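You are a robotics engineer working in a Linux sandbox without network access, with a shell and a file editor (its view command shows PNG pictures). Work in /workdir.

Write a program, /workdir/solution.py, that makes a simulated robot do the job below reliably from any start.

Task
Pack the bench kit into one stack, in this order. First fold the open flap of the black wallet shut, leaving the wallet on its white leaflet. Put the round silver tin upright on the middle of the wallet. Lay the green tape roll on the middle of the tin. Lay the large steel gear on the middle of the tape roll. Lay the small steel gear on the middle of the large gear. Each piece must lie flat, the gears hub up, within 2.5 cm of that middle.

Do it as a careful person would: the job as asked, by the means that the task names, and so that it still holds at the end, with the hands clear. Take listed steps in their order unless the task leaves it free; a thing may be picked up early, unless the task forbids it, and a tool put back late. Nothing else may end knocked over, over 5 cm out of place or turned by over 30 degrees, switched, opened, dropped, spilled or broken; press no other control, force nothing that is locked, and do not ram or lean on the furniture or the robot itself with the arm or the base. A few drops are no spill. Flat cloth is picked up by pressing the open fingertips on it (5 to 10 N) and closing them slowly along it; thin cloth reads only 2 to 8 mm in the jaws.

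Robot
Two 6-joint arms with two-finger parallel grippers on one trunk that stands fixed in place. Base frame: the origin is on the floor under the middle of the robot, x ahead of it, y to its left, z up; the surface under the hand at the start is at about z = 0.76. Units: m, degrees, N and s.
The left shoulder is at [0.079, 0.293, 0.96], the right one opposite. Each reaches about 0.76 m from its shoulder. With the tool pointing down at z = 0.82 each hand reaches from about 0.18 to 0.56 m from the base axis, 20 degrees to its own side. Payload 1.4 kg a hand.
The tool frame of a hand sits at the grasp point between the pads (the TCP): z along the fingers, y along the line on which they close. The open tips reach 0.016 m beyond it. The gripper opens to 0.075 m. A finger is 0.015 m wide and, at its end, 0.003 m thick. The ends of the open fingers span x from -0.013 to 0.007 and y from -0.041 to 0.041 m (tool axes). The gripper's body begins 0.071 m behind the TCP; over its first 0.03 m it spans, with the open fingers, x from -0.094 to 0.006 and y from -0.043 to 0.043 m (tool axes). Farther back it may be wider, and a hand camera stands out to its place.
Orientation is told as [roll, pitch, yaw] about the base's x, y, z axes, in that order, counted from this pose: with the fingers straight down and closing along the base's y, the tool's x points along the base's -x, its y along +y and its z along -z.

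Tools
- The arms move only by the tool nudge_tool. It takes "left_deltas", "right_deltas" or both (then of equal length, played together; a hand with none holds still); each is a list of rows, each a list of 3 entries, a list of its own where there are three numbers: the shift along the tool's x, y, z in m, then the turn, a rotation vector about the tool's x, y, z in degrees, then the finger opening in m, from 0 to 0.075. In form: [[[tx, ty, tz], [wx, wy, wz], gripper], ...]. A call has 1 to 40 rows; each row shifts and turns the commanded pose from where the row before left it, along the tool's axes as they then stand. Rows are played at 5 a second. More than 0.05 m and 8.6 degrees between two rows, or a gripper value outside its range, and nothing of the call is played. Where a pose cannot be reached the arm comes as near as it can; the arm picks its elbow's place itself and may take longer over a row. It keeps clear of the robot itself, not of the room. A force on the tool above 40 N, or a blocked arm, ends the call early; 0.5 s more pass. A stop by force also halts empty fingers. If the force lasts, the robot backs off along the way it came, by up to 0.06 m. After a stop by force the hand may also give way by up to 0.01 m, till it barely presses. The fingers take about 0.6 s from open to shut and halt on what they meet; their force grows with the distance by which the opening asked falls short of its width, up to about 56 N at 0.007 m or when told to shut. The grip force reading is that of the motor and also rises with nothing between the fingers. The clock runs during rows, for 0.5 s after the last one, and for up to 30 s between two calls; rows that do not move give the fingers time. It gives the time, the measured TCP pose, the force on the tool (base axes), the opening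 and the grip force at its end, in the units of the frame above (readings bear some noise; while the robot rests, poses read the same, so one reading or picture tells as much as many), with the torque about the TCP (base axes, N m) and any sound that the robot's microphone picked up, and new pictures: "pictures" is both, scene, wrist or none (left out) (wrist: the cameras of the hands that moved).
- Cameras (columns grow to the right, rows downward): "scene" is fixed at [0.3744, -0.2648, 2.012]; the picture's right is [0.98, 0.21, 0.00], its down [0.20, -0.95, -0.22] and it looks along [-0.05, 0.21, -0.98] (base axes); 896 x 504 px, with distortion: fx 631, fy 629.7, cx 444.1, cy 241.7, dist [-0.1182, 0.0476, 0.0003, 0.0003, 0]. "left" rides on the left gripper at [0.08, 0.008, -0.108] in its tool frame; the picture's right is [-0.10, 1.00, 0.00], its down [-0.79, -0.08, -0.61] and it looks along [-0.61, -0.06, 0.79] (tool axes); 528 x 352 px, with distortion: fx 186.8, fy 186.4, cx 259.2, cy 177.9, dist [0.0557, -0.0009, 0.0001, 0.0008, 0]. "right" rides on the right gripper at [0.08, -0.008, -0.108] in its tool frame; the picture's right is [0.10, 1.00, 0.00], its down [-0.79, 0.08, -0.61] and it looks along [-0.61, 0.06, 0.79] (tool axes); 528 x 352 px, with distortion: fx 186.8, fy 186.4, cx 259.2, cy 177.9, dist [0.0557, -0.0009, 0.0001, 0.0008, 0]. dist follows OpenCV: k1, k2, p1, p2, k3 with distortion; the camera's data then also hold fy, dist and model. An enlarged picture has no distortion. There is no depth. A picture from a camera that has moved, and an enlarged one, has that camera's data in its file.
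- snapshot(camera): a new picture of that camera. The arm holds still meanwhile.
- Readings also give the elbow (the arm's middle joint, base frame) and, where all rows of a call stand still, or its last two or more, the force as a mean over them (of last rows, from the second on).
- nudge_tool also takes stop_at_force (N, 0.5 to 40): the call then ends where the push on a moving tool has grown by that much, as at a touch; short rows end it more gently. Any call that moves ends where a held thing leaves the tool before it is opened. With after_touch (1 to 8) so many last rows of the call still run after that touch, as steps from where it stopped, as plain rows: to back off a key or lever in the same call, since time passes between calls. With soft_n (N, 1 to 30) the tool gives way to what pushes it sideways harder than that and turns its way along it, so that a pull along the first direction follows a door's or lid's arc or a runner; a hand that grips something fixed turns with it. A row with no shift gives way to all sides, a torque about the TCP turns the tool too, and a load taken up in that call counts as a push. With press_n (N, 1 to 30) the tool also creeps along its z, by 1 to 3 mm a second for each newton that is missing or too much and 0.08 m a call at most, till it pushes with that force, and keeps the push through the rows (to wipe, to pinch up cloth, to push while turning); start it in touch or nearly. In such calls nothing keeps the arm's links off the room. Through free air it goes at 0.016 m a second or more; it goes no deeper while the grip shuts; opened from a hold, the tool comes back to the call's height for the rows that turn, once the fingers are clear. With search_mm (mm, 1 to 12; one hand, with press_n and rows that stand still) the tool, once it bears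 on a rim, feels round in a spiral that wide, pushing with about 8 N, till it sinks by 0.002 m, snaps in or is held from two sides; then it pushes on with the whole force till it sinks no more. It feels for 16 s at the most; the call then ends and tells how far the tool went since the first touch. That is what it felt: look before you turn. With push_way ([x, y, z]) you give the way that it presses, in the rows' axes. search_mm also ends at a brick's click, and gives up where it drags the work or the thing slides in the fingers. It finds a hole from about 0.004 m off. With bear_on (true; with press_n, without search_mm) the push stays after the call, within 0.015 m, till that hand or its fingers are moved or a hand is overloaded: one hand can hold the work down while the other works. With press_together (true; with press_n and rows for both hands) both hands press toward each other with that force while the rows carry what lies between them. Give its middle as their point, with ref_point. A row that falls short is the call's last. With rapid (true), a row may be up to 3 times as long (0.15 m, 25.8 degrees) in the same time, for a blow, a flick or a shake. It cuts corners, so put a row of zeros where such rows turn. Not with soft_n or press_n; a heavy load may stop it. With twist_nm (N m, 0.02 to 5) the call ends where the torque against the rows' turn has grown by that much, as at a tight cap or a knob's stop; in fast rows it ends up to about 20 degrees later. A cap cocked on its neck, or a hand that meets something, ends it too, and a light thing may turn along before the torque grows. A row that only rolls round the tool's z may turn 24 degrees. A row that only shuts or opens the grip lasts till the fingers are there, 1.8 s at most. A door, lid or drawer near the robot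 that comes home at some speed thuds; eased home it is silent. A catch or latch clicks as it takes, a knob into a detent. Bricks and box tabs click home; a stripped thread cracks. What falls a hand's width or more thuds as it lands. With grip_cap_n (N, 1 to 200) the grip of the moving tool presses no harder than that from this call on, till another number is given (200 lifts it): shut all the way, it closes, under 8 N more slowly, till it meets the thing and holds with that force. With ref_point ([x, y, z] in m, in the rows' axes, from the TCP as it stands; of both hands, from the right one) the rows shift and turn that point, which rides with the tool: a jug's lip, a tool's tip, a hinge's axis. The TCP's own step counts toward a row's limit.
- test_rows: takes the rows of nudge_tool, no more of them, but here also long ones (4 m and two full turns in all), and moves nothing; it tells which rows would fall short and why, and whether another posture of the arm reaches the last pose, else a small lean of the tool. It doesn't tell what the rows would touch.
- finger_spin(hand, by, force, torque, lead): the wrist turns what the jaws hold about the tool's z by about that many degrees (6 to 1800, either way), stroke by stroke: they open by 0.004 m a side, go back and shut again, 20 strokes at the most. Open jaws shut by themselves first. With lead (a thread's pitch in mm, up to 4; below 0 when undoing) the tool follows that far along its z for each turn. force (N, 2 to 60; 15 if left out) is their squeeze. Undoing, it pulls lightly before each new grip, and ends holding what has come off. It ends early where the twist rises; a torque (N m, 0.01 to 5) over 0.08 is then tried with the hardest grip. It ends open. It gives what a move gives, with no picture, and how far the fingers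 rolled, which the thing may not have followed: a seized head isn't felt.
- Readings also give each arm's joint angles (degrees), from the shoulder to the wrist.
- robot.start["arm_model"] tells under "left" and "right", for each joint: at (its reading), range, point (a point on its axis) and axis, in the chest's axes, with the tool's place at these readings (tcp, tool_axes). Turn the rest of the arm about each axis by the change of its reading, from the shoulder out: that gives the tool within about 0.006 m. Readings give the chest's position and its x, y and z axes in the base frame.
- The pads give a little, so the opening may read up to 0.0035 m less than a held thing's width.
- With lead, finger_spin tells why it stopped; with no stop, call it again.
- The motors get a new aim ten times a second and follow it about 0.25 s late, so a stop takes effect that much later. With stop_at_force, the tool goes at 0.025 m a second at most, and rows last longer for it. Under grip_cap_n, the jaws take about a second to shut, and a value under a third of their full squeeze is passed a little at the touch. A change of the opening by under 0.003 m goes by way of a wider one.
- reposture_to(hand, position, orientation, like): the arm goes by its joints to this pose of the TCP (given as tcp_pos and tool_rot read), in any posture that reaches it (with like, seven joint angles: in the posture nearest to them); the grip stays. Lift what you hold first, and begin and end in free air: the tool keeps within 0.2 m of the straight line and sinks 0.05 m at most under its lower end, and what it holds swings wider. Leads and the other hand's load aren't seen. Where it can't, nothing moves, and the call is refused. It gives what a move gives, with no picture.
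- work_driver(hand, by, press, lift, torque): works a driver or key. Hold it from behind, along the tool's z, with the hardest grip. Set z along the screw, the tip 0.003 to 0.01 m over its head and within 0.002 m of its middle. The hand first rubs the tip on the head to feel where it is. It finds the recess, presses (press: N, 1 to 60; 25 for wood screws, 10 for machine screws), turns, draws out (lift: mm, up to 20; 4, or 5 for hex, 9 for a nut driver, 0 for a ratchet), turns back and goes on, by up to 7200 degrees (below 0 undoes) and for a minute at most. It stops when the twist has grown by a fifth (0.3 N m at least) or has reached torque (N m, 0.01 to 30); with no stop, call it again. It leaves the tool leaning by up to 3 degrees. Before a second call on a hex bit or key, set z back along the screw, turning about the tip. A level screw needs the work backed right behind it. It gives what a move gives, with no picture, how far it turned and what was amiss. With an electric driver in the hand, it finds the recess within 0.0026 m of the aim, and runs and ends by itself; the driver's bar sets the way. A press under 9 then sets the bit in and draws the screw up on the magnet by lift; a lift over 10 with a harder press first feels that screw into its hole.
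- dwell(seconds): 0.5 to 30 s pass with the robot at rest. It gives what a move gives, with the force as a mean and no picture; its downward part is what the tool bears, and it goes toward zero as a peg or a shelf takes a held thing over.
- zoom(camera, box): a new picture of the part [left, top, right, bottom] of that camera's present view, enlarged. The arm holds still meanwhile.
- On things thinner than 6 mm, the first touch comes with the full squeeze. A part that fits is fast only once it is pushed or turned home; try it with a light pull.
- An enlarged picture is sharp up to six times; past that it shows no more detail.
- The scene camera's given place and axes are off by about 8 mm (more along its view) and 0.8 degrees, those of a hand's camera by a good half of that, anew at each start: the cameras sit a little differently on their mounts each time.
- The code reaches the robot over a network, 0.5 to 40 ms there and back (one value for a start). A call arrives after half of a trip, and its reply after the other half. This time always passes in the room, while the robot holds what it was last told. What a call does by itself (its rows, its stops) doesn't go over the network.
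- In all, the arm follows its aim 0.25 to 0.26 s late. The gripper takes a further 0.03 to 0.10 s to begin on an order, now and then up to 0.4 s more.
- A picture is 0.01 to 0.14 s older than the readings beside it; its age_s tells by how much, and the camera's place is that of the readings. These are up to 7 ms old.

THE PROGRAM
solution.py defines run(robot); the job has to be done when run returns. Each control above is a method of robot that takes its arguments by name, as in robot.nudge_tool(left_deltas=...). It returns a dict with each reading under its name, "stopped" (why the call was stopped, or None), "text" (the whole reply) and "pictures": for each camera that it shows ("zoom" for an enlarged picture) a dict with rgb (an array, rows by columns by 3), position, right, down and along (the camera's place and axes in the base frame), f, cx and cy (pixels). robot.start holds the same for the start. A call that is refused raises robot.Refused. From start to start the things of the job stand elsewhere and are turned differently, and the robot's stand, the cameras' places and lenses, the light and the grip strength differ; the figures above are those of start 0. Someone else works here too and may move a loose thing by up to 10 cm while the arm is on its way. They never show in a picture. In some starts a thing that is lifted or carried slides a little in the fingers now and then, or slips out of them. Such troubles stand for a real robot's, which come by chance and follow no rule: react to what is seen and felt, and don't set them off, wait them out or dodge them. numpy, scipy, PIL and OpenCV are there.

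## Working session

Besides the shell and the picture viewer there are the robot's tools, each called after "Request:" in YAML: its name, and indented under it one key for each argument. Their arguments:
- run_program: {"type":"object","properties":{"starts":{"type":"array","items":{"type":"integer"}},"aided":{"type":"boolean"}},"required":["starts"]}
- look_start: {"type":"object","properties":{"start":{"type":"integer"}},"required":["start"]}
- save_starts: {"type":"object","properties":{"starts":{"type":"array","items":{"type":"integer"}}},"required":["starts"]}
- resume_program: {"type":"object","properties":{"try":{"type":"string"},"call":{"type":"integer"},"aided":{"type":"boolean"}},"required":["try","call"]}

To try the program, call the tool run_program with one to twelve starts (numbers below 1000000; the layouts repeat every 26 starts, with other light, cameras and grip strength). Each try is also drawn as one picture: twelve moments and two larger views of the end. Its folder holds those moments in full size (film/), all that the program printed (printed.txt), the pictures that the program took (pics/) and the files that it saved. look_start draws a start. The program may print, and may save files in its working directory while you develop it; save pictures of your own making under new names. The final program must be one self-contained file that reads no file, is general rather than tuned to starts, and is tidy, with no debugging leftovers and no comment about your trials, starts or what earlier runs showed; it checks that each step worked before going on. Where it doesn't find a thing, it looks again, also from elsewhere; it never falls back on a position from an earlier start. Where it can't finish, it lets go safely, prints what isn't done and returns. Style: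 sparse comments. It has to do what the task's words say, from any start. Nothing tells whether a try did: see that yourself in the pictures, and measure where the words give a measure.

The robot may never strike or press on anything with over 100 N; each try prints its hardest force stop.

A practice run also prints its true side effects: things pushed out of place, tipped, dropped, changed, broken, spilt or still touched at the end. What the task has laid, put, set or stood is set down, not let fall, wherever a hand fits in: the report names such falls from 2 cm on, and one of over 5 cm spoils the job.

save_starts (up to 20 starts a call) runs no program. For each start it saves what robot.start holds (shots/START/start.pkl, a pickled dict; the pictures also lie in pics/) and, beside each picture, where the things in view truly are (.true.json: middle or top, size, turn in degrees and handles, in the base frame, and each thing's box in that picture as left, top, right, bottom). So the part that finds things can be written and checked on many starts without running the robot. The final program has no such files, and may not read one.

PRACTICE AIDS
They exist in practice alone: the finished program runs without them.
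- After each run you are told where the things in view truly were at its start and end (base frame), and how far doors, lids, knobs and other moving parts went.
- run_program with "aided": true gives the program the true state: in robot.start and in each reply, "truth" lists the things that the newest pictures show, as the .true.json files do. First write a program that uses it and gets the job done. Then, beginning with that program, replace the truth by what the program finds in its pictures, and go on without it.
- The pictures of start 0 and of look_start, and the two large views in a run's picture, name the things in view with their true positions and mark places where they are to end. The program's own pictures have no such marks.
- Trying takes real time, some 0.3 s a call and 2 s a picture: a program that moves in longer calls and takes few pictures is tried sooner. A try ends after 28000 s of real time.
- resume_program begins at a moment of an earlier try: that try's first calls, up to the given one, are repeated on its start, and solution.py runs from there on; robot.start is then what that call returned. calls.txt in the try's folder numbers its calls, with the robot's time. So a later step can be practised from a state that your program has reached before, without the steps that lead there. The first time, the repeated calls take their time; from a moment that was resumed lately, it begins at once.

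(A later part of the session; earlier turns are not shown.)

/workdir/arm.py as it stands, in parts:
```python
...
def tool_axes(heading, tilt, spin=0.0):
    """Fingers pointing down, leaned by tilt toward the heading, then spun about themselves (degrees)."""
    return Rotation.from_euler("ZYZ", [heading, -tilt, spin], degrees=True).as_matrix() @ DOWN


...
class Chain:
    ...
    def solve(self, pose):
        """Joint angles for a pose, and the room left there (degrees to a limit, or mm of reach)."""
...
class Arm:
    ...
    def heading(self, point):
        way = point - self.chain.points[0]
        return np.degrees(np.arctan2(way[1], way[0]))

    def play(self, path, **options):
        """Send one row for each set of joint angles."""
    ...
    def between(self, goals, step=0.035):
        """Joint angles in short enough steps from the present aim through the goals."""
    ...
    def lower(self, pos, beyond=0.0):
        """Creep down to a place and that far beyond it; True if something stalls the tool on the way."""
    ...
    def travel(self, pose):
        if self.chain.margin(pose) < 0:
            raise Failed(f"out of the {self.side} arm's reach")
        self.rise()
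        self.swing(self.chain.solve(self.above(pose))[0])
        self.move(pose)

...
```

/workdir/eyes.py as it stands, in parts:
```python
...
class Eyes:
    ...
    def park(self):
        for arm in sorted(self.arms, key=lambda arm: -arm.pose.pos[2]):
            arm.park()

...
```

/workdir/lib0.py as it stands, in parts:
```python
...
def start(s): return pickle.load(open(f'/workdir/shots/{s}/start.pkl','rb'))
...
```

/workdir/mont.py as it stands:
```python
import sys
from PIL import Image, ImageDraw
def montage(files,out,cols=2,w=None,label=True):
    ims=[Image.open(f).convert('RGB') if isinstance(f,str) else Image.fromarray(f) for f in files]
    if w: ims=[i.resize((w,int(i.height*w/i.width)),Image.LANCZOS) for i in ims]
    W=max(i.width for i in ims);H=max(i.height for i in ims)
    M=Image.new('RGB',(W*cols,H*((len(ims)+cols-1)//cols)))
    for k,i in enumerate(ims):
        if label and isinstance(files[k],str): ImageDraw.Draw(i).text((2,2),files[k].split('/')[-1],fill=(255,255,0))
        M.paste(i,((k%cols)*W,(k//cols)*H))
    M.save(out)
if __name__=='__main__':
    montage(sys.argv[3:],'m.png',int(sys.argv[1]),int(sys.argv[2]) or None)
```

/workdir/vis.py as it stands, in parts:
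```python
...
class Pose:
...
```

```bash
cd /workdir && for s in 1 4 ; do echo "== $s"; cat runs/021_start$s/log.txt | sed 's/np.float64//g' | cut -c1-200 | head -62; done; head -c 1500 runs/021_start20/calls.txt; ls runs/021_start20 | head -80 | tr '\n' ' '; ls -la --time-style=full-iso runs/021_start*/log.txt runs/021_start*/d01*
```

```text
== 1
fingers left 0.991 [ 0.3 -0.9 -4.1]
fingers right 0.991 [-2.2 -4.6  6.2]
scene wallet 0.927 [ 0.657 -0.061  0.77 ] yaw -81.8 angle 152.1
wallet right 0.831 off [15.1 22.7 -0.5] angle 150.7 skew [-0.9 -0.   1.2]
{'side': 'right', 'turned': 20, 'tilt': 69, 'spin': 90, 'across': 0.022, 'slant': (0.37), 'gap': 43, 'room': 15, 'low': 31, 'risk': 11.0} (0, 40, 45, 0, 11) 60.0
wallet left 0.861 off [ 9.1 14.4  6.2] angle 150.1 skew [-0.2 -0.5  3.8]
      stall 42.2/8.2 28.8/0.8 29.3/7.3 17.8/1.8 17.7/7.7
pinned [-1.3 -0.   9.9] [-15.5   6.2   0.8]
viewpoint 4.46 [-42.  16. 113.] [0. 0. 0.]
wallet right 0.894 off [ 0.9  4.8 -4.8] angle 150.2 skew [-2.8 -0.8  0.9]
      lower 6.0/0.0 0.6/0.6 -0.2/1.0
under [ 0.053  0.499 -0.301] [-4.8 -1.3  2.6]
scene wallet 0.948 [ 0.651 -0.049  0.771] yaw -88.3 angle 15.9
wallet right 0.849 off [16.4 23.5  2. ] angle 21.4 skew [3.  0.8 1.5]
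      stall 7.5/9.6 6.9/11.5 6.8/13.9 6.6/16.2
pressed [4.3 3.4 6.1] [4.1 2.7 1.6]
scene wallet 0.879 [ 0.651 -0.054  0.771] yaw -90.9 angle 33.2
wallet right 0.926 off [ 7.9 22.   8.1] angle 0.0 skew [ 0.211 -0.422 -0.899]
dragged [-1.9 -7.3  0. ] 9.1
scene wallet 0.998 [ 0.65  -0.052  0.771] yaw -89.3 angle 1.1
found silver tin [0.52  0.13  0.747] 0.83
PLAN silver tin left 0.0 45 45
   poor 0.439
see silver tin 0.68 off [ 35.    7.3 -11.6] lean [1.6 9.4]
      stall 16.6/14.6 15.8/19.8
   poor 0.315
see silver tin 0.598 off [-11.    2.   16.7] lean [1.8 9.1]
      stall 3.2/22.4
at grip [-5.3  1.3  1.7] [-11.5   5.4  14.1]
gripped 69.2
   poor 0.689
see silver tin 0.825 off [-14.    5.3   4.8] lean [-4.6 -7.9]
wallet left 0.97 off [10.2 21.8  7.3] angle 1.1 skew [3.7 0.3 2.1]
place 0 miss [ 50.4   6.7 -47.5] tip [0.9 7.7]
      lower 4.8/-3.2 2.9/-2.6 0.4/-2.6
see silver tin 0.809 off [ 0.536 -0.688 -0.077] lean [-4.9 -7.9]
wallet left 0.979 off [ 5.  -0.6 -9.7] angle 3.8 skew [1.5 0.6 3.2]
place 1 miss [  5.6  -0.3 -17.9] tip [3.4 7.3]
      stall 2.5/-5.5 1.5/-4.0 1.1/-2.8 1.3/-1.4
see silver tin 0.843 off [0.033 0.669 0.078] lean [-4.1 -8.1]
wallet left 0.989 off [ 3.2 -1.1 -0.6] angle 3.8 skew [1.3 1.5 4.2]
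place 2 miss [  4.5  -2.2 -11.9] tip [2.8 6.6]
      stall 12.0/5.0 11.8/10.9 12.0/17.1 4.8/15.9 6.0/19.6
   poor 0.471
see silver tin 0.815 off [-2.3  0.1  1.1] lean [-2.1 -3.2]
wallet left 0.955 off [2.3 1.9 1.5] angle 3.1 skew [0.7 2.2 5. ]
place 3 miss [-4.   3.7 -4.7] tip [1.3 1. ]
      stall 24.6/-4.4 19.0/-4.0 14.5/-2.5 11.2/0.2 9.6/4.6
FAILED out of the left arm's reach
scene wallet 0.991 [ 0.651 -0.042  0.771] yaw -89.3 angle 2.0
stacked? silver tin 0.293 [ -6.5 -38.3  -0. ]
found silver tin [0.529 0.121 0.747] 0.851
PLAN silver tin left -15.0 45 45
   poor 0.645
see silver tin 0.645 off [16.1 11.7  8.2] lean [1.1 3.3]
      lower 7.0/5.0 1.5/5.5 0.2/5.8
   poor 0.679
see silver tin 0.846 off [-8.8  4.2  9.6] lean [-2.1 -2.7]
      lower
at grip [ 0.061  0.696 -0.094] [-3.3  1.7  1.3]
gripped 70.7
see silver tin 0.774 off [ 0.2 -1.4  0.2] lean [-1.5 -4.8]
== 4
fingers left 0.994 [-0.1  0.9 -4.6]
fingers right 0.995 [ 1.   0.4 -1.7]
scene wallet 0.872 [ 0.392 -0.095  0.771] yaw 143.8 angle 143.0
wallet right 0.963 off [-14.2   4.9  -9.2] angle 150.7 skew [ 3.5 -4.2  5.2]
{'side': 'left', 'turned': -20, 'tilt': 54, 'spin': -70, 'across': 0, 'slant': (0.2), 'gap': 48, 'room': 25, 'low': 30, 'risk': 14.5} (75, 28, -90, 0, 23) 60.0
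      stall 37.8/3.8 35.9/7.9 29.0/7.0 22.0/6.0 16.4/6.4 11.0/7.0 10.8/9.3 10.7/11.7
pinned [-0.7  1.6 10.3] [-3.  -1.5  5.9]
viewpoint 4.35 [58. 96. 52.] [0. 0. 0.]
wallet left 0.914 off [ 0.2  0.8 17.4] angle 150.2 skew [-0.4  2.7 -2.4]
      lower 8.4/2.4 2.1/2.1 0.1/2.1
under [ 0.8 -1.7  1.1] [-2.2  2.4  2.5]
scene wallet 0.974 [ 0.396 -0.093  0.771] yaw 145.7 angle 32.5
wallet right 0.999 off [-10.2  11.2  -5.7] angle 30.4 skew [-0.2 -6.1  5.5]
      stall 10.4/7.4 6.0/5.5 5.3/7.3 4.9/9.4
pressed [-0.2  0.6  4.7] [-7.5 -2.8  4.7]
scene wallet 0.968 [ 0.404 -0.096  0.771] yaw 144.1 angle 13.7
wallet right 0.989 off [-11.9  12.4  -8.2] angle 0.0 skew [-0.2 -4.2  6. ]
dragged [-12.5   0.4   0. ] -0.274
scene wallet 0.968 [ 0.404 -0.096  0.771] yaw 144.1 angle 13.2
found silver tin [0.475 0.086 0.749] 0.904
PLAN silver tin left 0.0 30 30
   poor 0.676
see silver tin 0.884 off [11.4  1.8 15.4] lean [-2.  -4.1]
      lower 5.6/3.6 -0.3/3.3
see silver tin 0.871 off [1.7 1.7 2.1] lean [-1.8 -3.4]
      lower -3.9/-0.6
at grip [-0.5  0.1 -1.2] [-3.3  2.3  0.4]
gripped 70.6
see silver tin 0.864 off [-1.3 -0.7  1. ] lean [0.7 1.4]
wallet left 0.0 off [-9.   7.1  9.5] angle 0.0 skew [-0.2 -1.1  0.7]
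      stall 26.3/-2.7 20.6/-2.4 15.8/-1.2 10.8/-0.2 8.8/0.3 5.6/-0.4 3.3/-0.2 0.1/-0.9 -0.4/1.1 -0.6/3.4
FAILED the wallet is not where it was seen
scene wallet 0.969 [ 0.404 -0.096  0.771] yaw 144.0 angle 13.2
stacked? silver tin 0.507 [ 15.4 -12.8  -0. ]
found silver tin [0.477 0.084 0.749] 0.906
PLAN silver tin left 0.0 30 30
   poor 0.674
see silver tin 0.879 off [10.9  2.  14.8] lean [-2.2 -3.9]
      lower 5.4/3.4 0.3/3.7
see silver tin 0.866 off [2.  0.9 2.2] lean [-1.9 -3.5]
      lower -4.9/-1.2
at grip [-0.3  0.2  1.5] [-2.6  1.9  1. ]
gripped 70.6
see silver tin 0.865 off [-1.6 -0.6  0.9] lean [0.9 1. ]
wallet left 0.0 off [0. 0. 0.] angle 0.0 skew [0. 0. 0.]
      stall 28.0/-1.0 23.2/0.2 17.2/0.2 10.5/-0.5 8.7/0.2 5.7/-0.3 3.7/0.2 0.8/-0.2 0.3/1.8 0.1/4.1
FAILED the wallet is not where it was seen
scene wallet 0.968 [ 0.404 -0.096  0.771] yaw 144.1 angle 13.2
stacked? silver tin 0.482 [ 7.8 -7.7 -0.2]
found silver tin [0.478 0.082 0.748] 0.893
PLAN silver tin left 0.0 30 30
see silver tin 0.803 off [ 8.2  2.8 17.3] lean [-2.3 -2.1]
      lower 7.1/5.1 1.3/5.3 0.9/6.2 -0.8/5.7
see silver tin 0.86 off [ 2.4 -1.2  0.2] lean [-1.8 -3.4]
      lower -3.8/0.6
at grip [ 0.054  0.244 -0.614] [-4.5  1.4  0.4]
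gripped 70.6
see silver tin 0.872 off [-0.981 -0.434  0.976] lean [ 0.402 -0.429]
wallet left 0.0 off [0. 0. 0.] angle 0.0 skew [0. 0. 0.]
      stall 30.2/1.2 23.7/0.7 18.2/1.2 13.0/2.0 6.6/1.6 4.6/2.1 1.6/1.6 0.0/2.5 -0.2/4.8 -0.3/7.2
FAILED the wallet is not where it was seen
scene wallet 0.983 [ 0.403 -0.097  0.771] yaw 143.8 angle 0.0
1 5.2 s nudge_tool
2 9.7 s nudge_tool
3 9.8 s snapshot
4 9.8 s zoom
5 10.0 s snapshot
6 10.0 s zoom
7 10.2 s snapshot
8 14.3 s zoom
9 20.4 s nudge_tool
10 21.3 s nudge_tool
11 21.3 s zoom
12 25.6 s nudge_tool
13 29.1 s nudge_tool
14 30.9 s nudge_tool
15 31.6 s nudge_tool
16 32.3 s nudge_tool
17 33.1 s nudge_tool
18 33.8 s nudge_tool
19 34.5 s nudge_tool
20 35.3 s nudge_tool
21 36.0 s nudge_tool
22 36.8 s nudge_tool
23 37.5 s nudge_tool
24 38.2 s nudge_tool
25 39.0 s nudge_tool
26 39.7 s nudge_tool
27 40.4 s nudge_tool
28 45.4 s nudge_tool
29 46.5 s nudge_tool
30 46.6 s zoom
31 50.8 s nudge_tool
32 51.6 s nudge_tool
33 52.3 s nudge_tool
34 53.0 s nudge_tool
35 53.8 s nudge_tool
36 53.8 s zoom
37 54.8 s nudge_tool
38 55.7 s nudge_tool
39 56.5 s nudge_tool
40 57.2 s nudge_tool
41 57.2 s zoom
42 58.4 s nudge_tool
43 59.3 s nudge_tool
44 60.3 s nudge_tool
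45 61.2 s nudge_tool
46 62.3 s nudge_tool
47 63.4 s nudge_tool
48 64.3 s nudge_tool
49 65.3 s nudge_tool
50 66.3 s nudge_tool
51 67.2 s nudge_tool
52 68.2 s nudge_tool
53 69.1 s nudge_tool
54 70.0 s nudge_tool
55 70.1 s zoom
56 71.7 s nudge_tool
57 73.4 s nudge_tool
58 80.5 s nudge_tool
59 81.5 s nudge_tool
60 82.4 s nudge_tool
61 83.3 s nudge_tool
62 84.3 s nudge_tool
63 85.2 s nudge_tool
64 86.2 s nudge_tool
65 87.5 s nudge_tool
66 93.8 s nudge_tool
67 93.9 s snapshot
68 94.6 s zoom
69 100.8 s nudge_tool
70 101.8 s nudge_tool
71 101.8 s zoom
72 105.3 s nudge_tool
73 107.1 s nudge_tool
74 108.8 s nudge_tool
75 109.6 s nudge_toolcalls.txt d01_scene.jpg d02_hand.jpg d03_hand.jpg d04_peekoutside.jpg d05_peekunder.jpg d06_peekleave.jpg d07_scene.jpg d08_hand.jpg d09_hand.jpg d100_piece.jpg d101_scene.jpg d102_stack.jpg d103_piece.jpg d10_peekoutside.jpg d11_peekunder.jpg d12_peekleave.jpg d13_scene.jpg d14_hand.jpg d15_scene.jpg d16_hand.jpg d17_scene.jpg d18_piece.jpg d19_piece.jpg d20_piece.jpg d21_hand.jpg d22_piece.jpg d23_hand.jpg d24_scene.jpg d25_stack.jpg d26_piece.jpg d27_piece.jpg d28_piece.jpg d29_hand.jpg d30_piece.jpg d31_hand.jpg d32_piece.jpg d33_hand.jpg d34_scene.jpg d35_stack.jpg d36_piece.jpg d37_piece.jpg d38_scene.jpg d39_stack.jpg d40_piece.jpg d41_piece.jpg d42_scene.jpg d43_stack.jpg d44_piece.jpg d45_piece.jpg d46_piece.jpg d47_hand.jpg d48_piece.jpg d49_hand.jpg d50_piece.jpg d51_hand.jpg d52_scene.jpg d53_stack.jpg d54_piece.jpg d55_piece.jpg d56_piece.jpg d57_hand.jpg d58_piece.jpg d59_hand.jpg d60_piece.jpg d61_hand.jpg d62_piece.jpg d63_hand.jpg d64_piece.jpg d65_hand.jpg d66_piece.jpg d67_hand.jpg d68_piece.jpg d69_hand.jpg d70_piece.jpg d71_hand.jpg d72_scene.jpg d73_stack.jpg d74_piece.jpg d75_piece.jpg -rw-r--r-- 1 agent agent 114305 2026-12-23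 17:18:10.230674070 +0000 runs/021_start0/d01_scene.jpg
-rw-r--r-- 1 agent agent   7133 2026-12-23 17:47:01.135467181 +0000 runs/021_start0/log.txt
-rw-r--r-- 1 agent agent 111958 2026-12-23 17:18:09.915403906 +0000 runs/021_start1/d01_scene.jpg
-rw-r--r-- 1 agent agent  13891 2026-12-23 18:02:51.351501910 +0000 runs/021_start1/log.txt
-rw-r--r-- 1 agent agent  63366 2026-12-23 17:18:06.147403768 +0000 runs/021_start12/d01_scene.jpg
-rw-r--r-- 1 agent agent  13518 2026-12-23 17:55:55.575486714 +0000 runs/021_start12/log.txt
-rw-r--r-- 1 agent agent 124910 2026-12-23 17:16:54.275401141 +0000 runs/021_start17/d01_scene.jpg
-rw-r--r-- 1 agent agent  25016 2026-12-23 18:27:09.147555191 +0000 runs/021_start17/log.txt
-rw-r--r-- 1 agent agent 115664 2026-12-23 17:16:56.865668943 +0000 runs/021_start20/d01_scene.jpg
-rw-r--r-- 1 agent agent  11154 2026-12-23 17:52:05.803478316 +0000 runs/021_start20/log.txt
-rw-r--r-- 1 agent agent  60881 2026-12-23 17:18:21.965953390 +0000 runs/021_start4/d01_scene.jpg
-rw-r--r-- 1 agent agent  10771 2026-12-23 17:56:34.203488126 +0000 runs/021_start4/log.txt
-rw-r--r-- 1 agent agent  87461 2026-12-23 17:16:46.981672202 +0000 runs/021_start6/d01_scene.jpg
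-rw-r--r-- 1 agent agent  10637 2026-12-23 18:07:24.227511884 +0000 runs/021_start6/log.txt
-rw-r--r-- 1 agent agent  68396 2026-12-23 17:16:54.127401136 +0000 runs/021_start9/d01_scene.jpg
-rw-r--r-- 1 agent agent   6346 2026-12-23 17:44:20.155461297 +0000 runs/021_start9/log.txt
```

```bash
cd /workdir && for s in 6 17 12 ; do echo "== $s"; cat runs/021_start$s/log.txt | sed 's/np.float64//g' | cut -c1-200 | head -52; done
```

```text
== 6
fingers left 0.884 [-1.1  3.5 -1. ]
fingers right 0.994 [-0.7 -1.   1.6]
scene wallet 0.849 [0.45  0.493 0.772] yaw 68.7 angle 152.8
wallet left 0.939 off [4.3 8.7 5.1] angle 154.0 skew [-2.5 -4.5  1.6]
{'side': 'left', 'turned': -60, 'tilt': 54, 'spin': 70, 'across': -0.03, 'slant': (0.5), 'gap': 46, 'room': 21, 'low': 26, 'risk': 19.7} None 154.0
viewpoint 4.16 [-173.   31.   81.] [-11.   4.  -0.]
wallet left 0.915 off [-23.    1.7 -14.8] angle 150.2 skew [-1.5 -2.2  1.9]
      lower 4.7/-1.3 4.3/0.8 4.0/3.0 3.8/5.3 -0.3/3.7
under [-0.318 -0.405 -0.41 ] [ 4.4  9.  -0.9]
scene wallet 0.993 [0.427 0.409 0.771] yaw 82.6 angle 105.5
wallet left 0.846 off [ 8.2  5.6 -3.8] angle 108.1 skew [-2.1  1.1  2.2]
{'side': 'left', 'turned': -80, 'tilt': 46, 'spin': 50, 'across': 0.022, 'slant': (0.09), 'gap': 47, 'room': 13, 'low': 35, 'risk': 0.5} None 108.1
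viewpoint 4.34 [-26.  54.  30.] [-8.  8.  0.]
wallet left 0.898 off [ 0.4  5.5 -4.8] angle 104.4 skew [-1.2  0.5  2.8]
      lower 8.8/2.8 2.8/2.8 -0.7/1.8
under [-1.8 -0.2 -1.5] [-0.7  0.1  1.5]
scene wallet 0.99 [0.418 0.346 0.771] yaw 69.1 angle 92.1
wallet left 0.826 off [11.   2.7 -0.2] angle 93.8 skew [-1.9  1.1  2.2]
{'side': 'left', 'turned': -80, 'tilt': 46, 'spin': 70, 'across': 0, 'slant': (0.12), 'gap': 49, 'room': 15, 'low': 35, 'risk': 0.1} (-15, 40, -90, 0, 18) 60.0
wallet right 0.992 off [  7.9 -21.4 -11.8] angle 95.0 skew [ 0.2 -3.7  1.9]
      stall 40.8/6.8 36.1/8.1 30.2/8.2 23.6/7.6 18.3/8.3 10.4/6.4 4.4/2.9 1.1/2.1 -0.4/3.1 1.2/7.2
pinned [ 2.1  3.3 -0.6] [-0.9  0.1  2.8]
viewpoint 4.38 [-46.  19.  30.] [0. 0. 0.]
wallet left 0.86 off [  6.2  -2.1 -13.8] angle 99.8 skew [0.7 3.7 3. ]
      lower 7.9/1.9 2.2/2.2 -0.9/1.3
under [-0.164 -0.049  0.274] [-0.8 -0.1  0.7]
scene wallet 0.926 [0.418 0.342 0.771] yaw 69.7 angle 18.5
wallet left 0.964 off [10.7  2.8  2.8] angle 15.5 skew [-2.8  1.   2.3]
      stall 6.6/2.1 3.8/1.8 2.3/2.8 1.8/4.8 1.2/6.7
pressed [0.829 0.59  0.65 ] [ 2.5 -0.2  8.6]
scene wallet 0.956 [0.417 0.342 0.771] yaw 68.4 angle 2.8
wallet left 0.635 off [ 4.4  4.6 19. ] angle 66.6 skew [-1.9  0.7  2.3]
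{'side': 'left', 'turned': -80, 'tilt': 46, 'spin': 70, 'across': 0.022, 'slant': (0.13), 'gap': 49, 'room': 28, 'low': 35, 'risk': 0.1} (0, 40, -90, 0, 30) 60.0
wallet right 0.125 off [  6.6 -27.4  -2.3] angle 57.2 skew [ 0.4 -3.3  1.7]
FAILED the wallet is not where it was seen
scene wallet 0.955 [0.417 0.342 0.771] yaw 68.4 angle 2.8
wallet left 0.614 off [ 5.4  4.4 15.6] angle 74.5 skew [-1.2  1.9  2.4]
{'side': 'left', 'turned': -80, 'tilt': 46, 'spin': 70, 'across': 0.022, 'slant': (0.12), 'gap': 49, 'room': 25, 'low': 35, 'risk': 0.0} (0, 40, -90, 0, 30) 60.0
wallet right 0.088 off [  4.  -31.   -1.7] angle 61.0 skew [-0.2 -4.3  1.5]
FAILED the wallet is not where it was seen
scene wallet 0.955 [0.417 0.342 0.771] yaw 68.4 angle 3.0
wallet left 0.969 off [10.7  1.9 -0.2] angle 0.0 skew [-1.   0.4  2.5]
dragged [ 33.6 150.8   0. ] 0.328
FAILED the wallet was not found
FAILED the wallet was not found
FAILED the wallet was not found
scene wallet 0.84 [0.426 0.308 0.771] yaw 61.7 angle 0.0
found green tape roll [0.569 0.135 0.765] 0.975
found large gear [0.484 0.167 0.76 ] 0.528
found small gear [0.298 0.247 0.76 ] 0.586
found silver tin [0.261 0.481 0.757] 0.899
PLAN silver tin left 0.0 12 12
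== 17
fingers left 0.994 [-2.8 -0.4  1.8]
fingers right 0.995 [-3.4 -0.6  9.8]
scene wallet 0.928 [0.677 0.069 0.771] yaw 0.559 angle 156.1
wallet left 0.943 off [-14.1  12.2  -4. ] angle 148.3 skew [-2.5 -1.3  3.3]
{'side': 'left', 'turned': -20, 'tilt': 69, 'spin': 50, 'across': -0.03, 'slant': (1.5), 'gap': 21, 'room': 3, 'low': 19, 'risk': 38.3} (-15, 40, -45, -0.018, 28) 75.0
wallet right 0.841 off [-24.    6.8 -12.2] angle 149.0 skew [ 0.6 -4.   0.7]
      stall 43.7/9.7 37.2/9.2 31.9/9.9 25.2/9.2 17.8/7.8 13.6/9.6 7.0/9.0 5.0/9.5 2.9/9.9 2.5/12.0 2.2/14.2
pinned [2.1 1.6 1.8] [-1.7 -0.7  5.3]
viewpoint 3.78 [-173.   58.   68.] [-14.  18.  20.]
wallet left 0.887 off [-3.  -3.3 -6. ] angle 150.4 skew [-2.9  3.1  1.6]
      stall 14.5/8.5 13.5/13.5 13.3/19.3
under [-0.8 -0.8  1. ] [-10.8   2.3   3.6]
scene wallet 0.973 [0.68  0.049 0.771] yaw -8.7 angle 86.9
wallet left 0.986 off [-19.6  11.2  -0.8] angle 90.9 skew [-3.1  2.   3.2]
{'side': 'right', 'turned': 20, 'tilt': 69, 'spin': -50, 'across': 0.022, 'slant': (0.8), 'gap': 29, 'room': 16, 'low': 36, 'risk': 0.9} (15, 40, 45, 0.018, 62) 60.0
      stall 40.3/6.3 33.7/5.7 28.0/6.0 23.3/7.3 15.7/5.7 11.4/7.4 9.6/8.1 6.2/7.2 5.1/8.6 4.2/10.2 3.7/12.2
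pinned [ 2.3 -1.9  2.5] [-6.8  2.5  5.3]
viewpoint 4.2 [-137.  -36.   37.] [ 0. -0. 40.]
wallet right 0.85 off [  5.    4.7 -18. ] angle 93.8 skew [ 0.703 -0.189 -0.845]
      lower 17.1/11.1 9.6/9.6 1.4/7.4 0.1/7.6
under [-0.552 -0.079 -0.483] [-8.1 -3.5  1.6]
scene wallet 0.963 [0.671 0.049 0.771] yaw -11.0 angle 27.4
wallet left 0.962 off [-21.2  12.5  -1.2] angle 27.8 skew [-2.1  1.4  3.5]
      stall 10.4/-1.7 7.2/-2.4 6.5/-0.6 6.2/1.6
pressed [ 2.  -1.5  5.1] [ 1.7 -0.5  2.8]
scene wallet 0.999 [0.659 0.044 0.771] yaw -15.6 angle 0.822
wallet left 0.95 off [-21.7  11.3  -0.9] angle 0.0 skew [-1.6 -0.3  3.5]
dragged [16.1  9.8  0. ] 16.1
scene wallet 1.0 [0.659 0.044 0.771] yaw -15.6 angle 0.347
found silver tin [0.502 0.191 0.751] 0.87
PLAN silver tin left -15.0 30 30
see silver tin 0.897 off [-17.1  10.7   5.4] lean [ 1.3 -1.5]
      lower 2.5/0.5 0.5/1.0 -1.0/0.7
see silver tin 0.838 off [ 1.8 -3.  -0.9] lean [ 1.8 -1.5]
      lower -2.7/-3.2
at grip [-1.4  0.6 -0.4] [-2.7  1.5  1.3]
gripped 70.5
see silver tin 0.857 off [ 0.4 -1.1  1.2] lean [1.1 1.2]
wallet left 0.906 off [-22.7   9.1  -0.6] angle 0.0 skew [-1.4  0.2  3.3]
place 0 miss [  3.7  -3.3 -45. ] tip [ 0.3 -1.5]
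      stall 38.5/-7.3 34.5/-5.3 31.6/-2.2 24.3/-3.5 19.5/-2.3 14.0/-1.8 8.6/-1.2 1.5/-2.3 1.1/-0.2 0.3/1.5
see silver tin 0.891 off [ 0.136  0.193 -0.206] lean [0.872 0.61 ]
wallet left 0.98 off [-0.9 -1.5  0. ] angle 0.0 skew [-2.6  0.5  4. ]
place 1 miss [-2.6 -0.   0. ] tip [ 1.7 -1.2]
scene wallet 0.644 [0.643 0.044 0.771] yaw -15.4 angle 0.0
stacked? silver tin 0.0 [0. 0. 0.]
found silver tin [0.597 0.066 0.763] 0.996
PLAN silver tin left 15.0 30 30
see silver tin 0.88 off [-16.   10.6  15.4] lean [ 2.  -1.9]
      lower 3.2/1.2 0.0/0.5
see silver tin 0.803 off [ 2.2 -5.4 -0.7] lean [ 2.1 -2.1]
      lower -1.6/-3.4
== 12
fingers left 0.99 [-3.3  0.6  5.9]
fingers right 0.99 [-0.4 -0.3  1.9]
scene wallet 0.84 [ 0.502 -0.038  0.77 ] yaw -43.5 angle 150.3
wallet right 0.86 off [14.9 26.4  7.5] angle 150.8 skew [-3.1 -3.3 -0.8]
{'side': 'right', 'turned': 50, 'tilt': 62, 'spin': -50, 'across': 0, 'slant': (0.29), 'gap': 34, 'room': 29, 'low': 27, 'risk': 15.2} (15, 40, 90, 0, 20) 60.0
wallet left 0.82 off [11.5 19.4 -9.4] angle 151.1 skew [-2.1 -3.9  1.6]
      stall 39.6/5.6 32.5/4.5 26.4/4.4 21.4/5.4 14.4/4.4 7.6/3.6 4.4/2.9 1.5/2.5 -2.4/1.1 -5.1/0.9 -5.7/2.8 -6.0/5.0
pinned [ 3.7 -3.2 -6.5] [-1.1  0.6  3.4]
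viewpoint 4.25 [-81. -35.  73.] [9. 7. 0.]
wallet right 0.94 off [ -1.4 -12.6   3.8] angle 146.3 skew [ 1.   2.7 -0.3]
      lower 10.5/4.5 5.3/5.3 0.7/5.9 -0.4/6.0
under [ 0.294 -0.183 -0.608] [-7.  -0.3  0.5]
scene wallet 0.986 [ 0.497 -0.03   0.771] yaw -44.8 angle 46.1
wallet right 0.978 off [12.  28.7  4.9] angle 47.5 skew [-2.3  1.   0.7]
      stall 12.0/5.0 10.4/5.9 7.9/5.9 5.0/5.5 4.1/7.1 2.4/7.9 1.9/9.9 1.5/12.0
pressed [2.1 0.5 1.2] [-1.   0.4  5.8]
scene wallet 0.627 [ 0.496 -0.029  0.771] yaw -43.8 angle 68.4
wallet right 0.993 off [10.6 28.3  7.9] angle 0.0 skew [-1.2 -0.9  0. ]
dragged [ 5.3 -9.1  0. ] 0.337
scene wallet 1.0 [ 0.496 -0.029  0.771] yaw -43.7 angle 0.0
found green tape roll [ 0.297 -0.066  0.757] 0.944
found silver tin [0.419 0.189 0.756] 0.926
PLAN silver tin left 0.0 12 12
see silver tin 0.899 off [ 9.  14.5 -4.5] lean [-0.2  2.1]
      lower 6.6/4.6 1.0/5.0 0.1/5.3
see silver tin 0.828 off [ 1.1 -4.  -0.2] lean [0.4 2.1]
      lower -1.8/1.9
at grip [-0.4  0.1 -2. ] [-4.7  1.1  0.1]
gripped 70.0
see silver tin 0.911 off [-0.1  1.6  1.7] lean [0.108 0.828]
wallet left 0.985 off [ 9.  16.9 -5.4] angle 0.0 skew [-0.3 -2.9  1.9]
place 0 miss [ 38.8  -3.7 -52.8] tip [0.2 2.1]
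      lower 8.3/0.3 4.3/2.3 2.9/3.4 -0.4/2.6
see silver tin 0.964 off [-1.1  1.4  0.3] lean [1.3 3.1]
wallet left 0.963 off [ 0.9  0.2 -1.9] angle 0.0 skew [-1.3 -3.4  1.6]
place 1 miss [  2.5  -2.1 -10.6] tip [0.008 0.265]
      lower 2.9/0.9 0.9/1.4 -2.2/0.8 -2.7/2.2 -2.9/3.3 -3.5/3.9 -4.0/4.6
see silver tin 0.911 off [ 1.1 -1.2 -0.9] lean [0.5 2. ]
wallet left 0.949 off [-2.4  1.7 -2. ] angle 0.0 skew [-1.8 -4.1  2. ]
place 2 miss [-4.3  3.3  3.4] tip [1.4 2. ]
      lower 10.4/2.4 5.5/3.5 -3.2/0.3
see silver tin 0.971 off [-1.3  0.7  1.3] lean [2.5 5.1]
wallet left 0.965 off [1.1 0.5 1.4] angle 0.0 skew [-1.7 -4.2  1.8]
place 3 miss [ 3.2 -1.2 -6.5] tip [-0.75  -0.893]
      stall 3.2/-0.5 1.0/-0.2 0.5/1.8 0.5/4.3
see silver tin 0.939 off [-0.103  0.365 -0.043] lean [2.2 4.8]
wallet left 0.935 off [ 0.242  0.509 -0.374] angle 0.0 skew [-1.8 -4.   1.6]
place 4 miss [-1.7  1.8 -0.9] tip [-0.356 -0.793]
scene wallet 0.88 [ 0.644 -0.14   0.771] yaw -0.088 angle 0.0
stacked? silver tin 0.389 [-27.2  16.6   0. ]
found silver tin [0.454 0.012 0.759] 1.0
PLAN silver tin right -45.0 24 24
```

```bash
cd /workdir && ls runs/021_start4 | head -30 | tr '\n' ' '; ls runs/021_start1 | head -40 | tr '\n' ' '; python3 mont.py 4 500 runs/021_start4/d1[1-4]_*.jpg runs/021_start1/d1[2-9]_*.jpg
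```

```text
calls.txt d01_scene.jpg d02_hand.jpg d03_hand.jpg d04_peekoutside.jpg d05_peekunder.jpg d06_peekleave.jpg d07_scene.jpg d08_hand.jpg d09_scene.jpg d10_hand.jpg d11_scene.jpg d12_piece.jpg d13_piece.jpg d14_piece.jpg d15_hand.jpg d16_scene.jpg d17_stack.jpg d18_piece.jpg d19_piece.jpg d20_piece.jpg d21_hand.jpg d22_scene.jpg d23_stack.jpg d24_piece.jpg d25_piece.jpg d26_piece.jpg d27_hand.jpg d28_scene.jpg d29_stack.jpg calls.txt d01_scene.jpg d02_hand.jpg d03_hand.jpg d04_hand.jpg d05_peekoutside.jpg d06_peekunder.jpg d07_peekleave.jpg d08_scene.jpg d09_hand.jpg d10_scene.jpg d11_hand.jpg d12_scene.jpg d13_piece.jpg d14_piece.jpg d15_piece.jpg d16_hand.jpg d17_piece.jpg d18_hand.jpg d19_piece.jpg d20_hand.jpg d21_piece.jpg d22_hand.jpg d23_scene.jpg d24_stack.jpg d25_piece.jpg d26_piece.jpg d27_piece.jpg d28_hand.jpg d29_piece.jpg d30_hand.jpg d31_piece.jpg d32_hand.jpg d33_piece.jpg d34_hand.jpg d35_scene.jpg d36_stack.jpg d37_piece.jpg d38_piece.jpg d39_piece.jpg 
```

View /workdir/m.png

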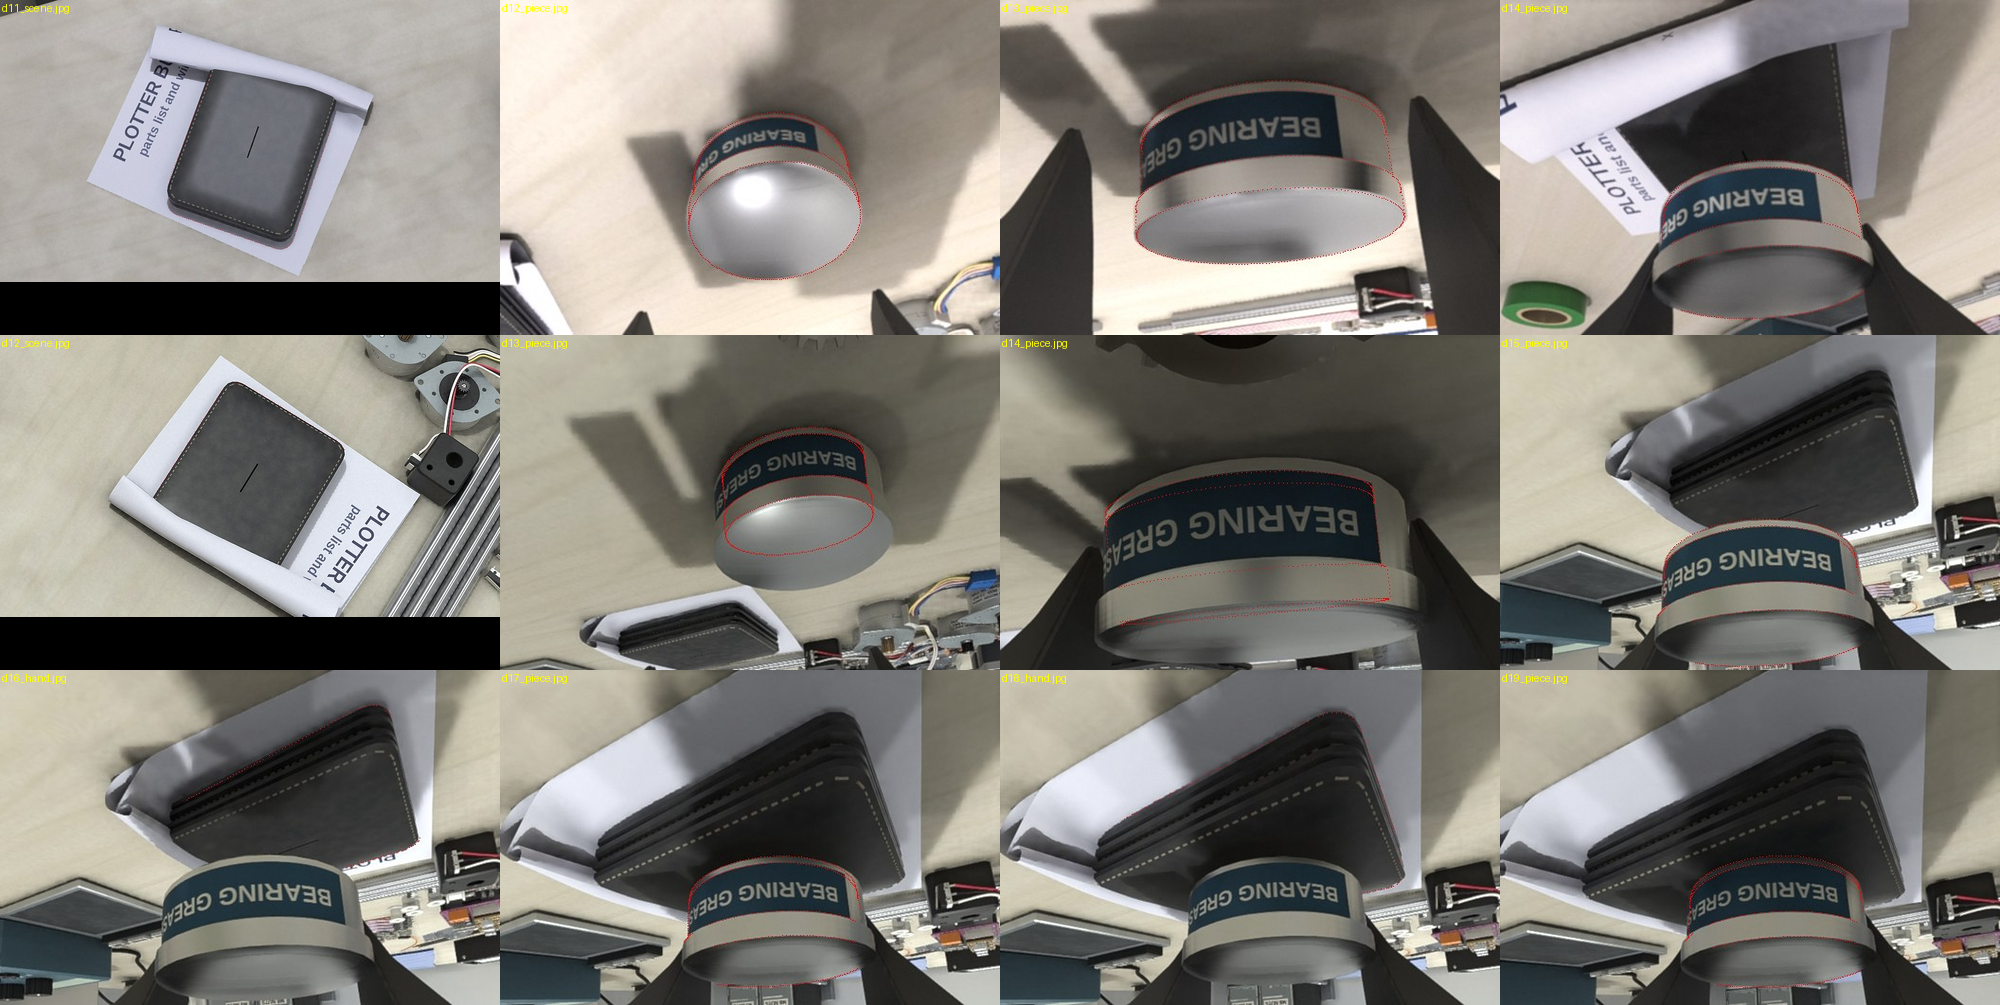

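```bash
cd /workdir
cat > solution.py <<'E'
import sys; sys.path.insert(0,'/workdir')
from task import *
import pickle
def run(robot):
    arms=[Arm(robot,'left'),Arm(robot,'right')]
    a,b=arms; b.park()
    rng=np.random.default_rng(1); D=[]
    def rec(tag): D.append((tag,a.aim.copy(),a.q.copy(),np.array(a.reply['left_joint angles']),a.force.copy()))
    for tag,(p,tilt) in enumerate([([.42,.15,.93],20),([.66,0.0,.93],48)]):
        p=np.array(p); a.travel(Pose(p,tool_axes(a.heading(p),tilt))); base=a.aim.copy(); rec(tag)
        way=np.ones(6)
        for i in range(45):
            flip=rng.random(6)<0.22
            way=np.where(flip,-way,way); off=a.aim-base
            way=np.where(np.abs(off)>np.radians(3.2),-np.sign(off),way)
            step=np.radians(np.where(flip,rng.uniform(0.8,2.4,6),rng.uniform(0.1,0.8,6)))*way
            a.play(a.between([a.aim+step],0.048)); rec(tag)
            if i%15==14:
                a.play([a.aim]*3); rec(tag)
    pickle.dump(D,open('data.pkl','wb'))
E
```

```text
(no output)
```

Request:
run_program:
  starts: [1,20]

```text
start 1: the program crashed; ended at 43 s after 51 calls; force stops 0; side effects: none; picture: runs/022_start1/film.png
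truly, at the start (base frame, m): wallet flap middle [0.674, -0.088, 0.791], turned to 150.3 degrees (shut 0.0, open 175.0); grease tin middle [0.53, 0.15, 0.773], turned -90.0 degrees; wallet middle [0.659, 0.015, 0.767], turned -82.0 degrees; insulating tape middle [0.453, -0.033, 0.769], turned 153.0 degrees; grease tin lid middle [0.53, 0.15, 0.784], turned -90.0 degrees; large spur gear middle [0.569, -0.21, 0.768], turned -129.0 degrees; small spur gear middle [0.451, 0.182, 0.768], turned 157.0 degrees; measuring jug middle [0.49, -0.53, 0.858], turned -90.0 degrees; motor lead middle [0.667, 0.206, 0.766]; five-way motor plug middle [0.662, 0.234, 0.764], turned -13.0 degrees; pinion middle [0.693, 0.171, 0.79], turned to -0.0 degrees (shut 0.0, open 360.0); hollow-ended pulley middle [0.688, 0.249, 0.79], turned to 0.0 degrees (shut 0.0, open 360.0); brass-pinion round stepper motor middle [0.692, 0.173, 0.771], turned -146.0 degrees; ferrite-lead round stepper motor middle [0.69, 0.249, 0.77], turned -91.0 degrees; parts leaflet middle [0.674, 0.02, 0.762], its own corners [[0.591, 0.092, 0.76], [0.591, 0.08, 0.761], [0.744, 0.091, 0.772], [0.747, 0.102, 0.76]], 52% lying open; brushed motor middle [0.674, 0.369, 0.779], turned 91.0 degrees
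truly, at the end (base frame, m): wallet flap middle [0.674, -0.088, 0.791], turned to 150.3 degrees (shut 0.0, open 175.0); grease tin middle [0.53, 0.15, 0.773], turned -90.0 degrees; wallet middle [0.659, 0.015, 0.767], turned -82.0 degrees; insulating tape middle [0.453, -0.033, 0.769], turned 153.0 degrees; grease tin lid middle [0.53, 0.15, 0.784], turned -90.0 degrees; large spur gear middle [0.569, -0.21, 0.768], turned -129.0 degrees; small spur gear middle [0.451, 0.182, 0.768], turned 157.0 degrees; motor lead middle [0.667, 0.206, 0.766]; five-way motor plug middle [0.662, 0.234, 0.764], turned -13.0 degrees; pinion middle [0.693, 0.171, 0.79], turned to -0.0 degrees (shut 0.0, open 360.0); hollow-ended pulley middle [0.688, 0.249, 0.79], turned to 0.0 degrees (shut 0.0, open 360.0); brass-pinion round stepper motor middle [0.692, 0.173, 0.771], turned -146.0 degrees; ferrite-lead round stepper motor middle [0.69, 0.249, 0.77], turned -91.0 degrees; parts leaflet middle [0.674, 0.02, 0.762], its own corners [[0.591, 0.092, 0.76], [0.591, 0.08, 0.761], [0.744, 0.091, 0.772], [0.747, 0.102, 0.76]], 52% lying open; motor lead middle [0.721, 0.255, 0.771]; end-stop lead middle [0.747, 0.164, 0.782]
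truly, parts that move: wallet flap turns from 0 (shut) to 175 (open) degrees: 150.3 at the start, 150.3 to 150.3 on the way, 150.3 at the end; pinion turns from 0 (shut) to 360 (open) degrees: -0 at the start, -0 to -0 on the way, -0 at the end; hollow-ended pulley turns from 0 (shut) to 360 (open) degrees: 0 at the start, 0 to 0 on the way, 0 at the end
Traceback (most recent call last):
  File "solution.py", line 10, in run
    p=np.array(p); a.travel(Pose(p,tool_axes(a.heading(p),tilt))); base=a.aim.copy(); rec(tag)
                   ~~~~~~~~^^^^^^^^^^^^^^^^^^^^^^^^^^^^^^^^^^^^^^
  File "/workdir/arm.py", line 229, in travel
    raise Failed(f"out of the {self.side} arm's reach")
arm.Failed: out of the left arm's reach

start 20: the program crashed; ended at 44 s after 51 calls; force stops 0; side effects: none; picture: runs/022_start20/film.png
truly, at the start (base frame, m): wallet flap middle [0.705, -0.002, 0.792], turned to 149.7 degrees (shut 0.0, open 175.0); grease tin middle [0.48, 0.2, 0.773], turned -90.0 degrees; wallet middle [0.61, 0.039, 0.767], turned -23.0 degrees; insulating tape middle [0.384, -0.125, 0.769], turned -99.0 degrees; grease tin lid middle [0.48, 0.2, 0.784], turned -90.0 degrees; large spur gear middle [0.534, -0.227, 0.768], turned -117.0 degrees; small spur gear middle [0.458, -0.028, 0.768], turned 103.0 degrees; measuring jug middle [0.44, -0.48, 0.858], turned -90.0 degrees; tester power key middle [0.614, -0.2, 0.814], slid to -0.0 (shut 0.0, open 0.002); tester run key middle [0.614, -0.231, 0.814], slid to -0.0 (shut 0.0, open 0.002); tester ohm key middle [0.614, -0.262, 0.814], slid to -0.0 (shut 0.0, open 0.002); tester speed dial middle [0.645, -0.21, 0.821], turned to 0.0 degrees (shut 0.0, open 120.0); tester direction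 knob middle [0.645, -0.258, 0.821], turned to 0.0 degrees (shut 0.0, open 60.0); stepper tester middle [0.65, -0.18, 0.786], turned -90.0 degrees; parts leaflet middle [0.613, 0.054, 0.762], its own corners [[0.509, 0.021, 0.76], [0.519, 0.015, 0.761], [0.59, 0.153, 0.763], [0.581, 0.159, 0.76]], 52% lying open; pinion middle [0.643, 0.221, 0.79], turned to -0.0 degrees (shut 0.0, open 360.0)
truly, at the end (base frame, m): wallet flap middle [0.705, -0.002, 0.792], turned to 149.7 degrees (shut 0.0, open 175.0); grease tin middle [0.48, 0.2, 0.773], turned -90.0 degrees; wallet middle [0.61, 0.039, 0.767], turned -23.0 degrees; insulating tape middle [0.384, -0.125, 0.769], turned -99.0 degrees; grease tin lid middle [0.48, 0.2, 0.784], turned -90.0 degrees; large spur gear middle [0.534, -0.227, 0.768], turned -117.0 degrees; small spur gear middle [0.458, -0.028, 0.768], turned 103.0 degrees; pinion middle [0.643, 0.221, 0.79], turned to -0.0 degrees (shut 0.0, open 360.0); motor lead middle [0.617, 0.256, 0.766]; parts leaflet middle [0.613, 0.054, 0.762], its own corners [[0.509, 0.021, 0.76], [0.519, 0.015, 0.761], [0.59, 0.153, 0.763], [0.581, 0.159, 0.76]], 52% lying open; brass-pinion round stepper motor middle [0.642, 0.222, 0.771], turned -146.0 degrees; five-way motor plug middle [0.612, 0.284, 0.764], turned -13.0 degrees; hollow-ended pulley middle [0.638, 0.299, 0.79], turned to 0.0 degrees (shut 0.0, open 360.0); ferrite-lead round stepper motor middle [0.64, 0.299, 0.77], turned -91.0 degrees; pinion middle [0.692, 0.209, 0.784], turned to -0.0 degrees (shut 0.0, open 360.0); end-stop lead middle [0.697, 0.213, 0.782]
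truly, parts that move: wallet flap turns from 0 (shut) to 175 (open) degrees: 149.7 at the start, 149.7 to 149.7 on the way, 149.7 at the end; tester power key slides from 0 (shut) to 2 (open) mm: -0 at the start, -0 to -0 on the way, -0 at the end; tester run key slides from 0 (shut) to 2 (open) mm: -0 at the start, -0 to -0 on the way, -0 at the end; tester ohm key slides from 0 (shut) to 2 (open) mm: -0 at the start, -0 to -0 on the way, -0 at the end; tester speed dial turns from 0 (shut) to 120 (open) degrees: 0 at the start, 0 to 0 on the way, 0 at the end; tester direction knob turns from 0 (shut) to 60 (open) degrees: 0 at the start, 0 to 0 on the way, 0 at the end; pinion turns from 0 (shut) to 360 (open) degrees: -0 at the start, -0 to -0 on the way, -0 at the end; pinion turns from 0 (shut) to 360 (open) degrees: -0 at the start, -0 to -0 on the way, -0 at the end
Traceback (most recent call last):
  File "solution.py", line 10, in run
    p=np.array(p); a.travel(Pose(p,tool_axes(a.heading(p),tilt))); base=a.aim.copy(); rec(tag)
                   ~~~~~~~~^^^^^^^^^^^^^^^^^^^^^^^^^^^^^^^^^^^^^^
  File "/workdir/arm.py", line 229, in travel
    raise Failed(f"out of the {self.side} arm's reach")
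arm.Failed: out of the left arm's reach
```

```bash
cd /workdir && sed -i 's/\[.66,0.0,.93\],48/[.62,0.08,.93],48/; s/^            if i%15==14:/            pickle.dump(D,open("data.pkl","wb"))\n            if i%15==14:/' solution.py && python3 -c "
from arm import *
from lib0 import start
class R: pass
r=R();r.start=start(1);a=Arm(r,'left');p=np.array([.62,.08,.93]);print(a.chain.solve(Pose(p,tool_axes(a.heading(p),48))))"
```

```text
(array([ 3.74255303e-01,  7.60088189e-01,  1.16170073e+00,  3.82139144e-01,
        1.57068109e+00, -1.43454022e-06]), np.float64(37.65213610050563))
```

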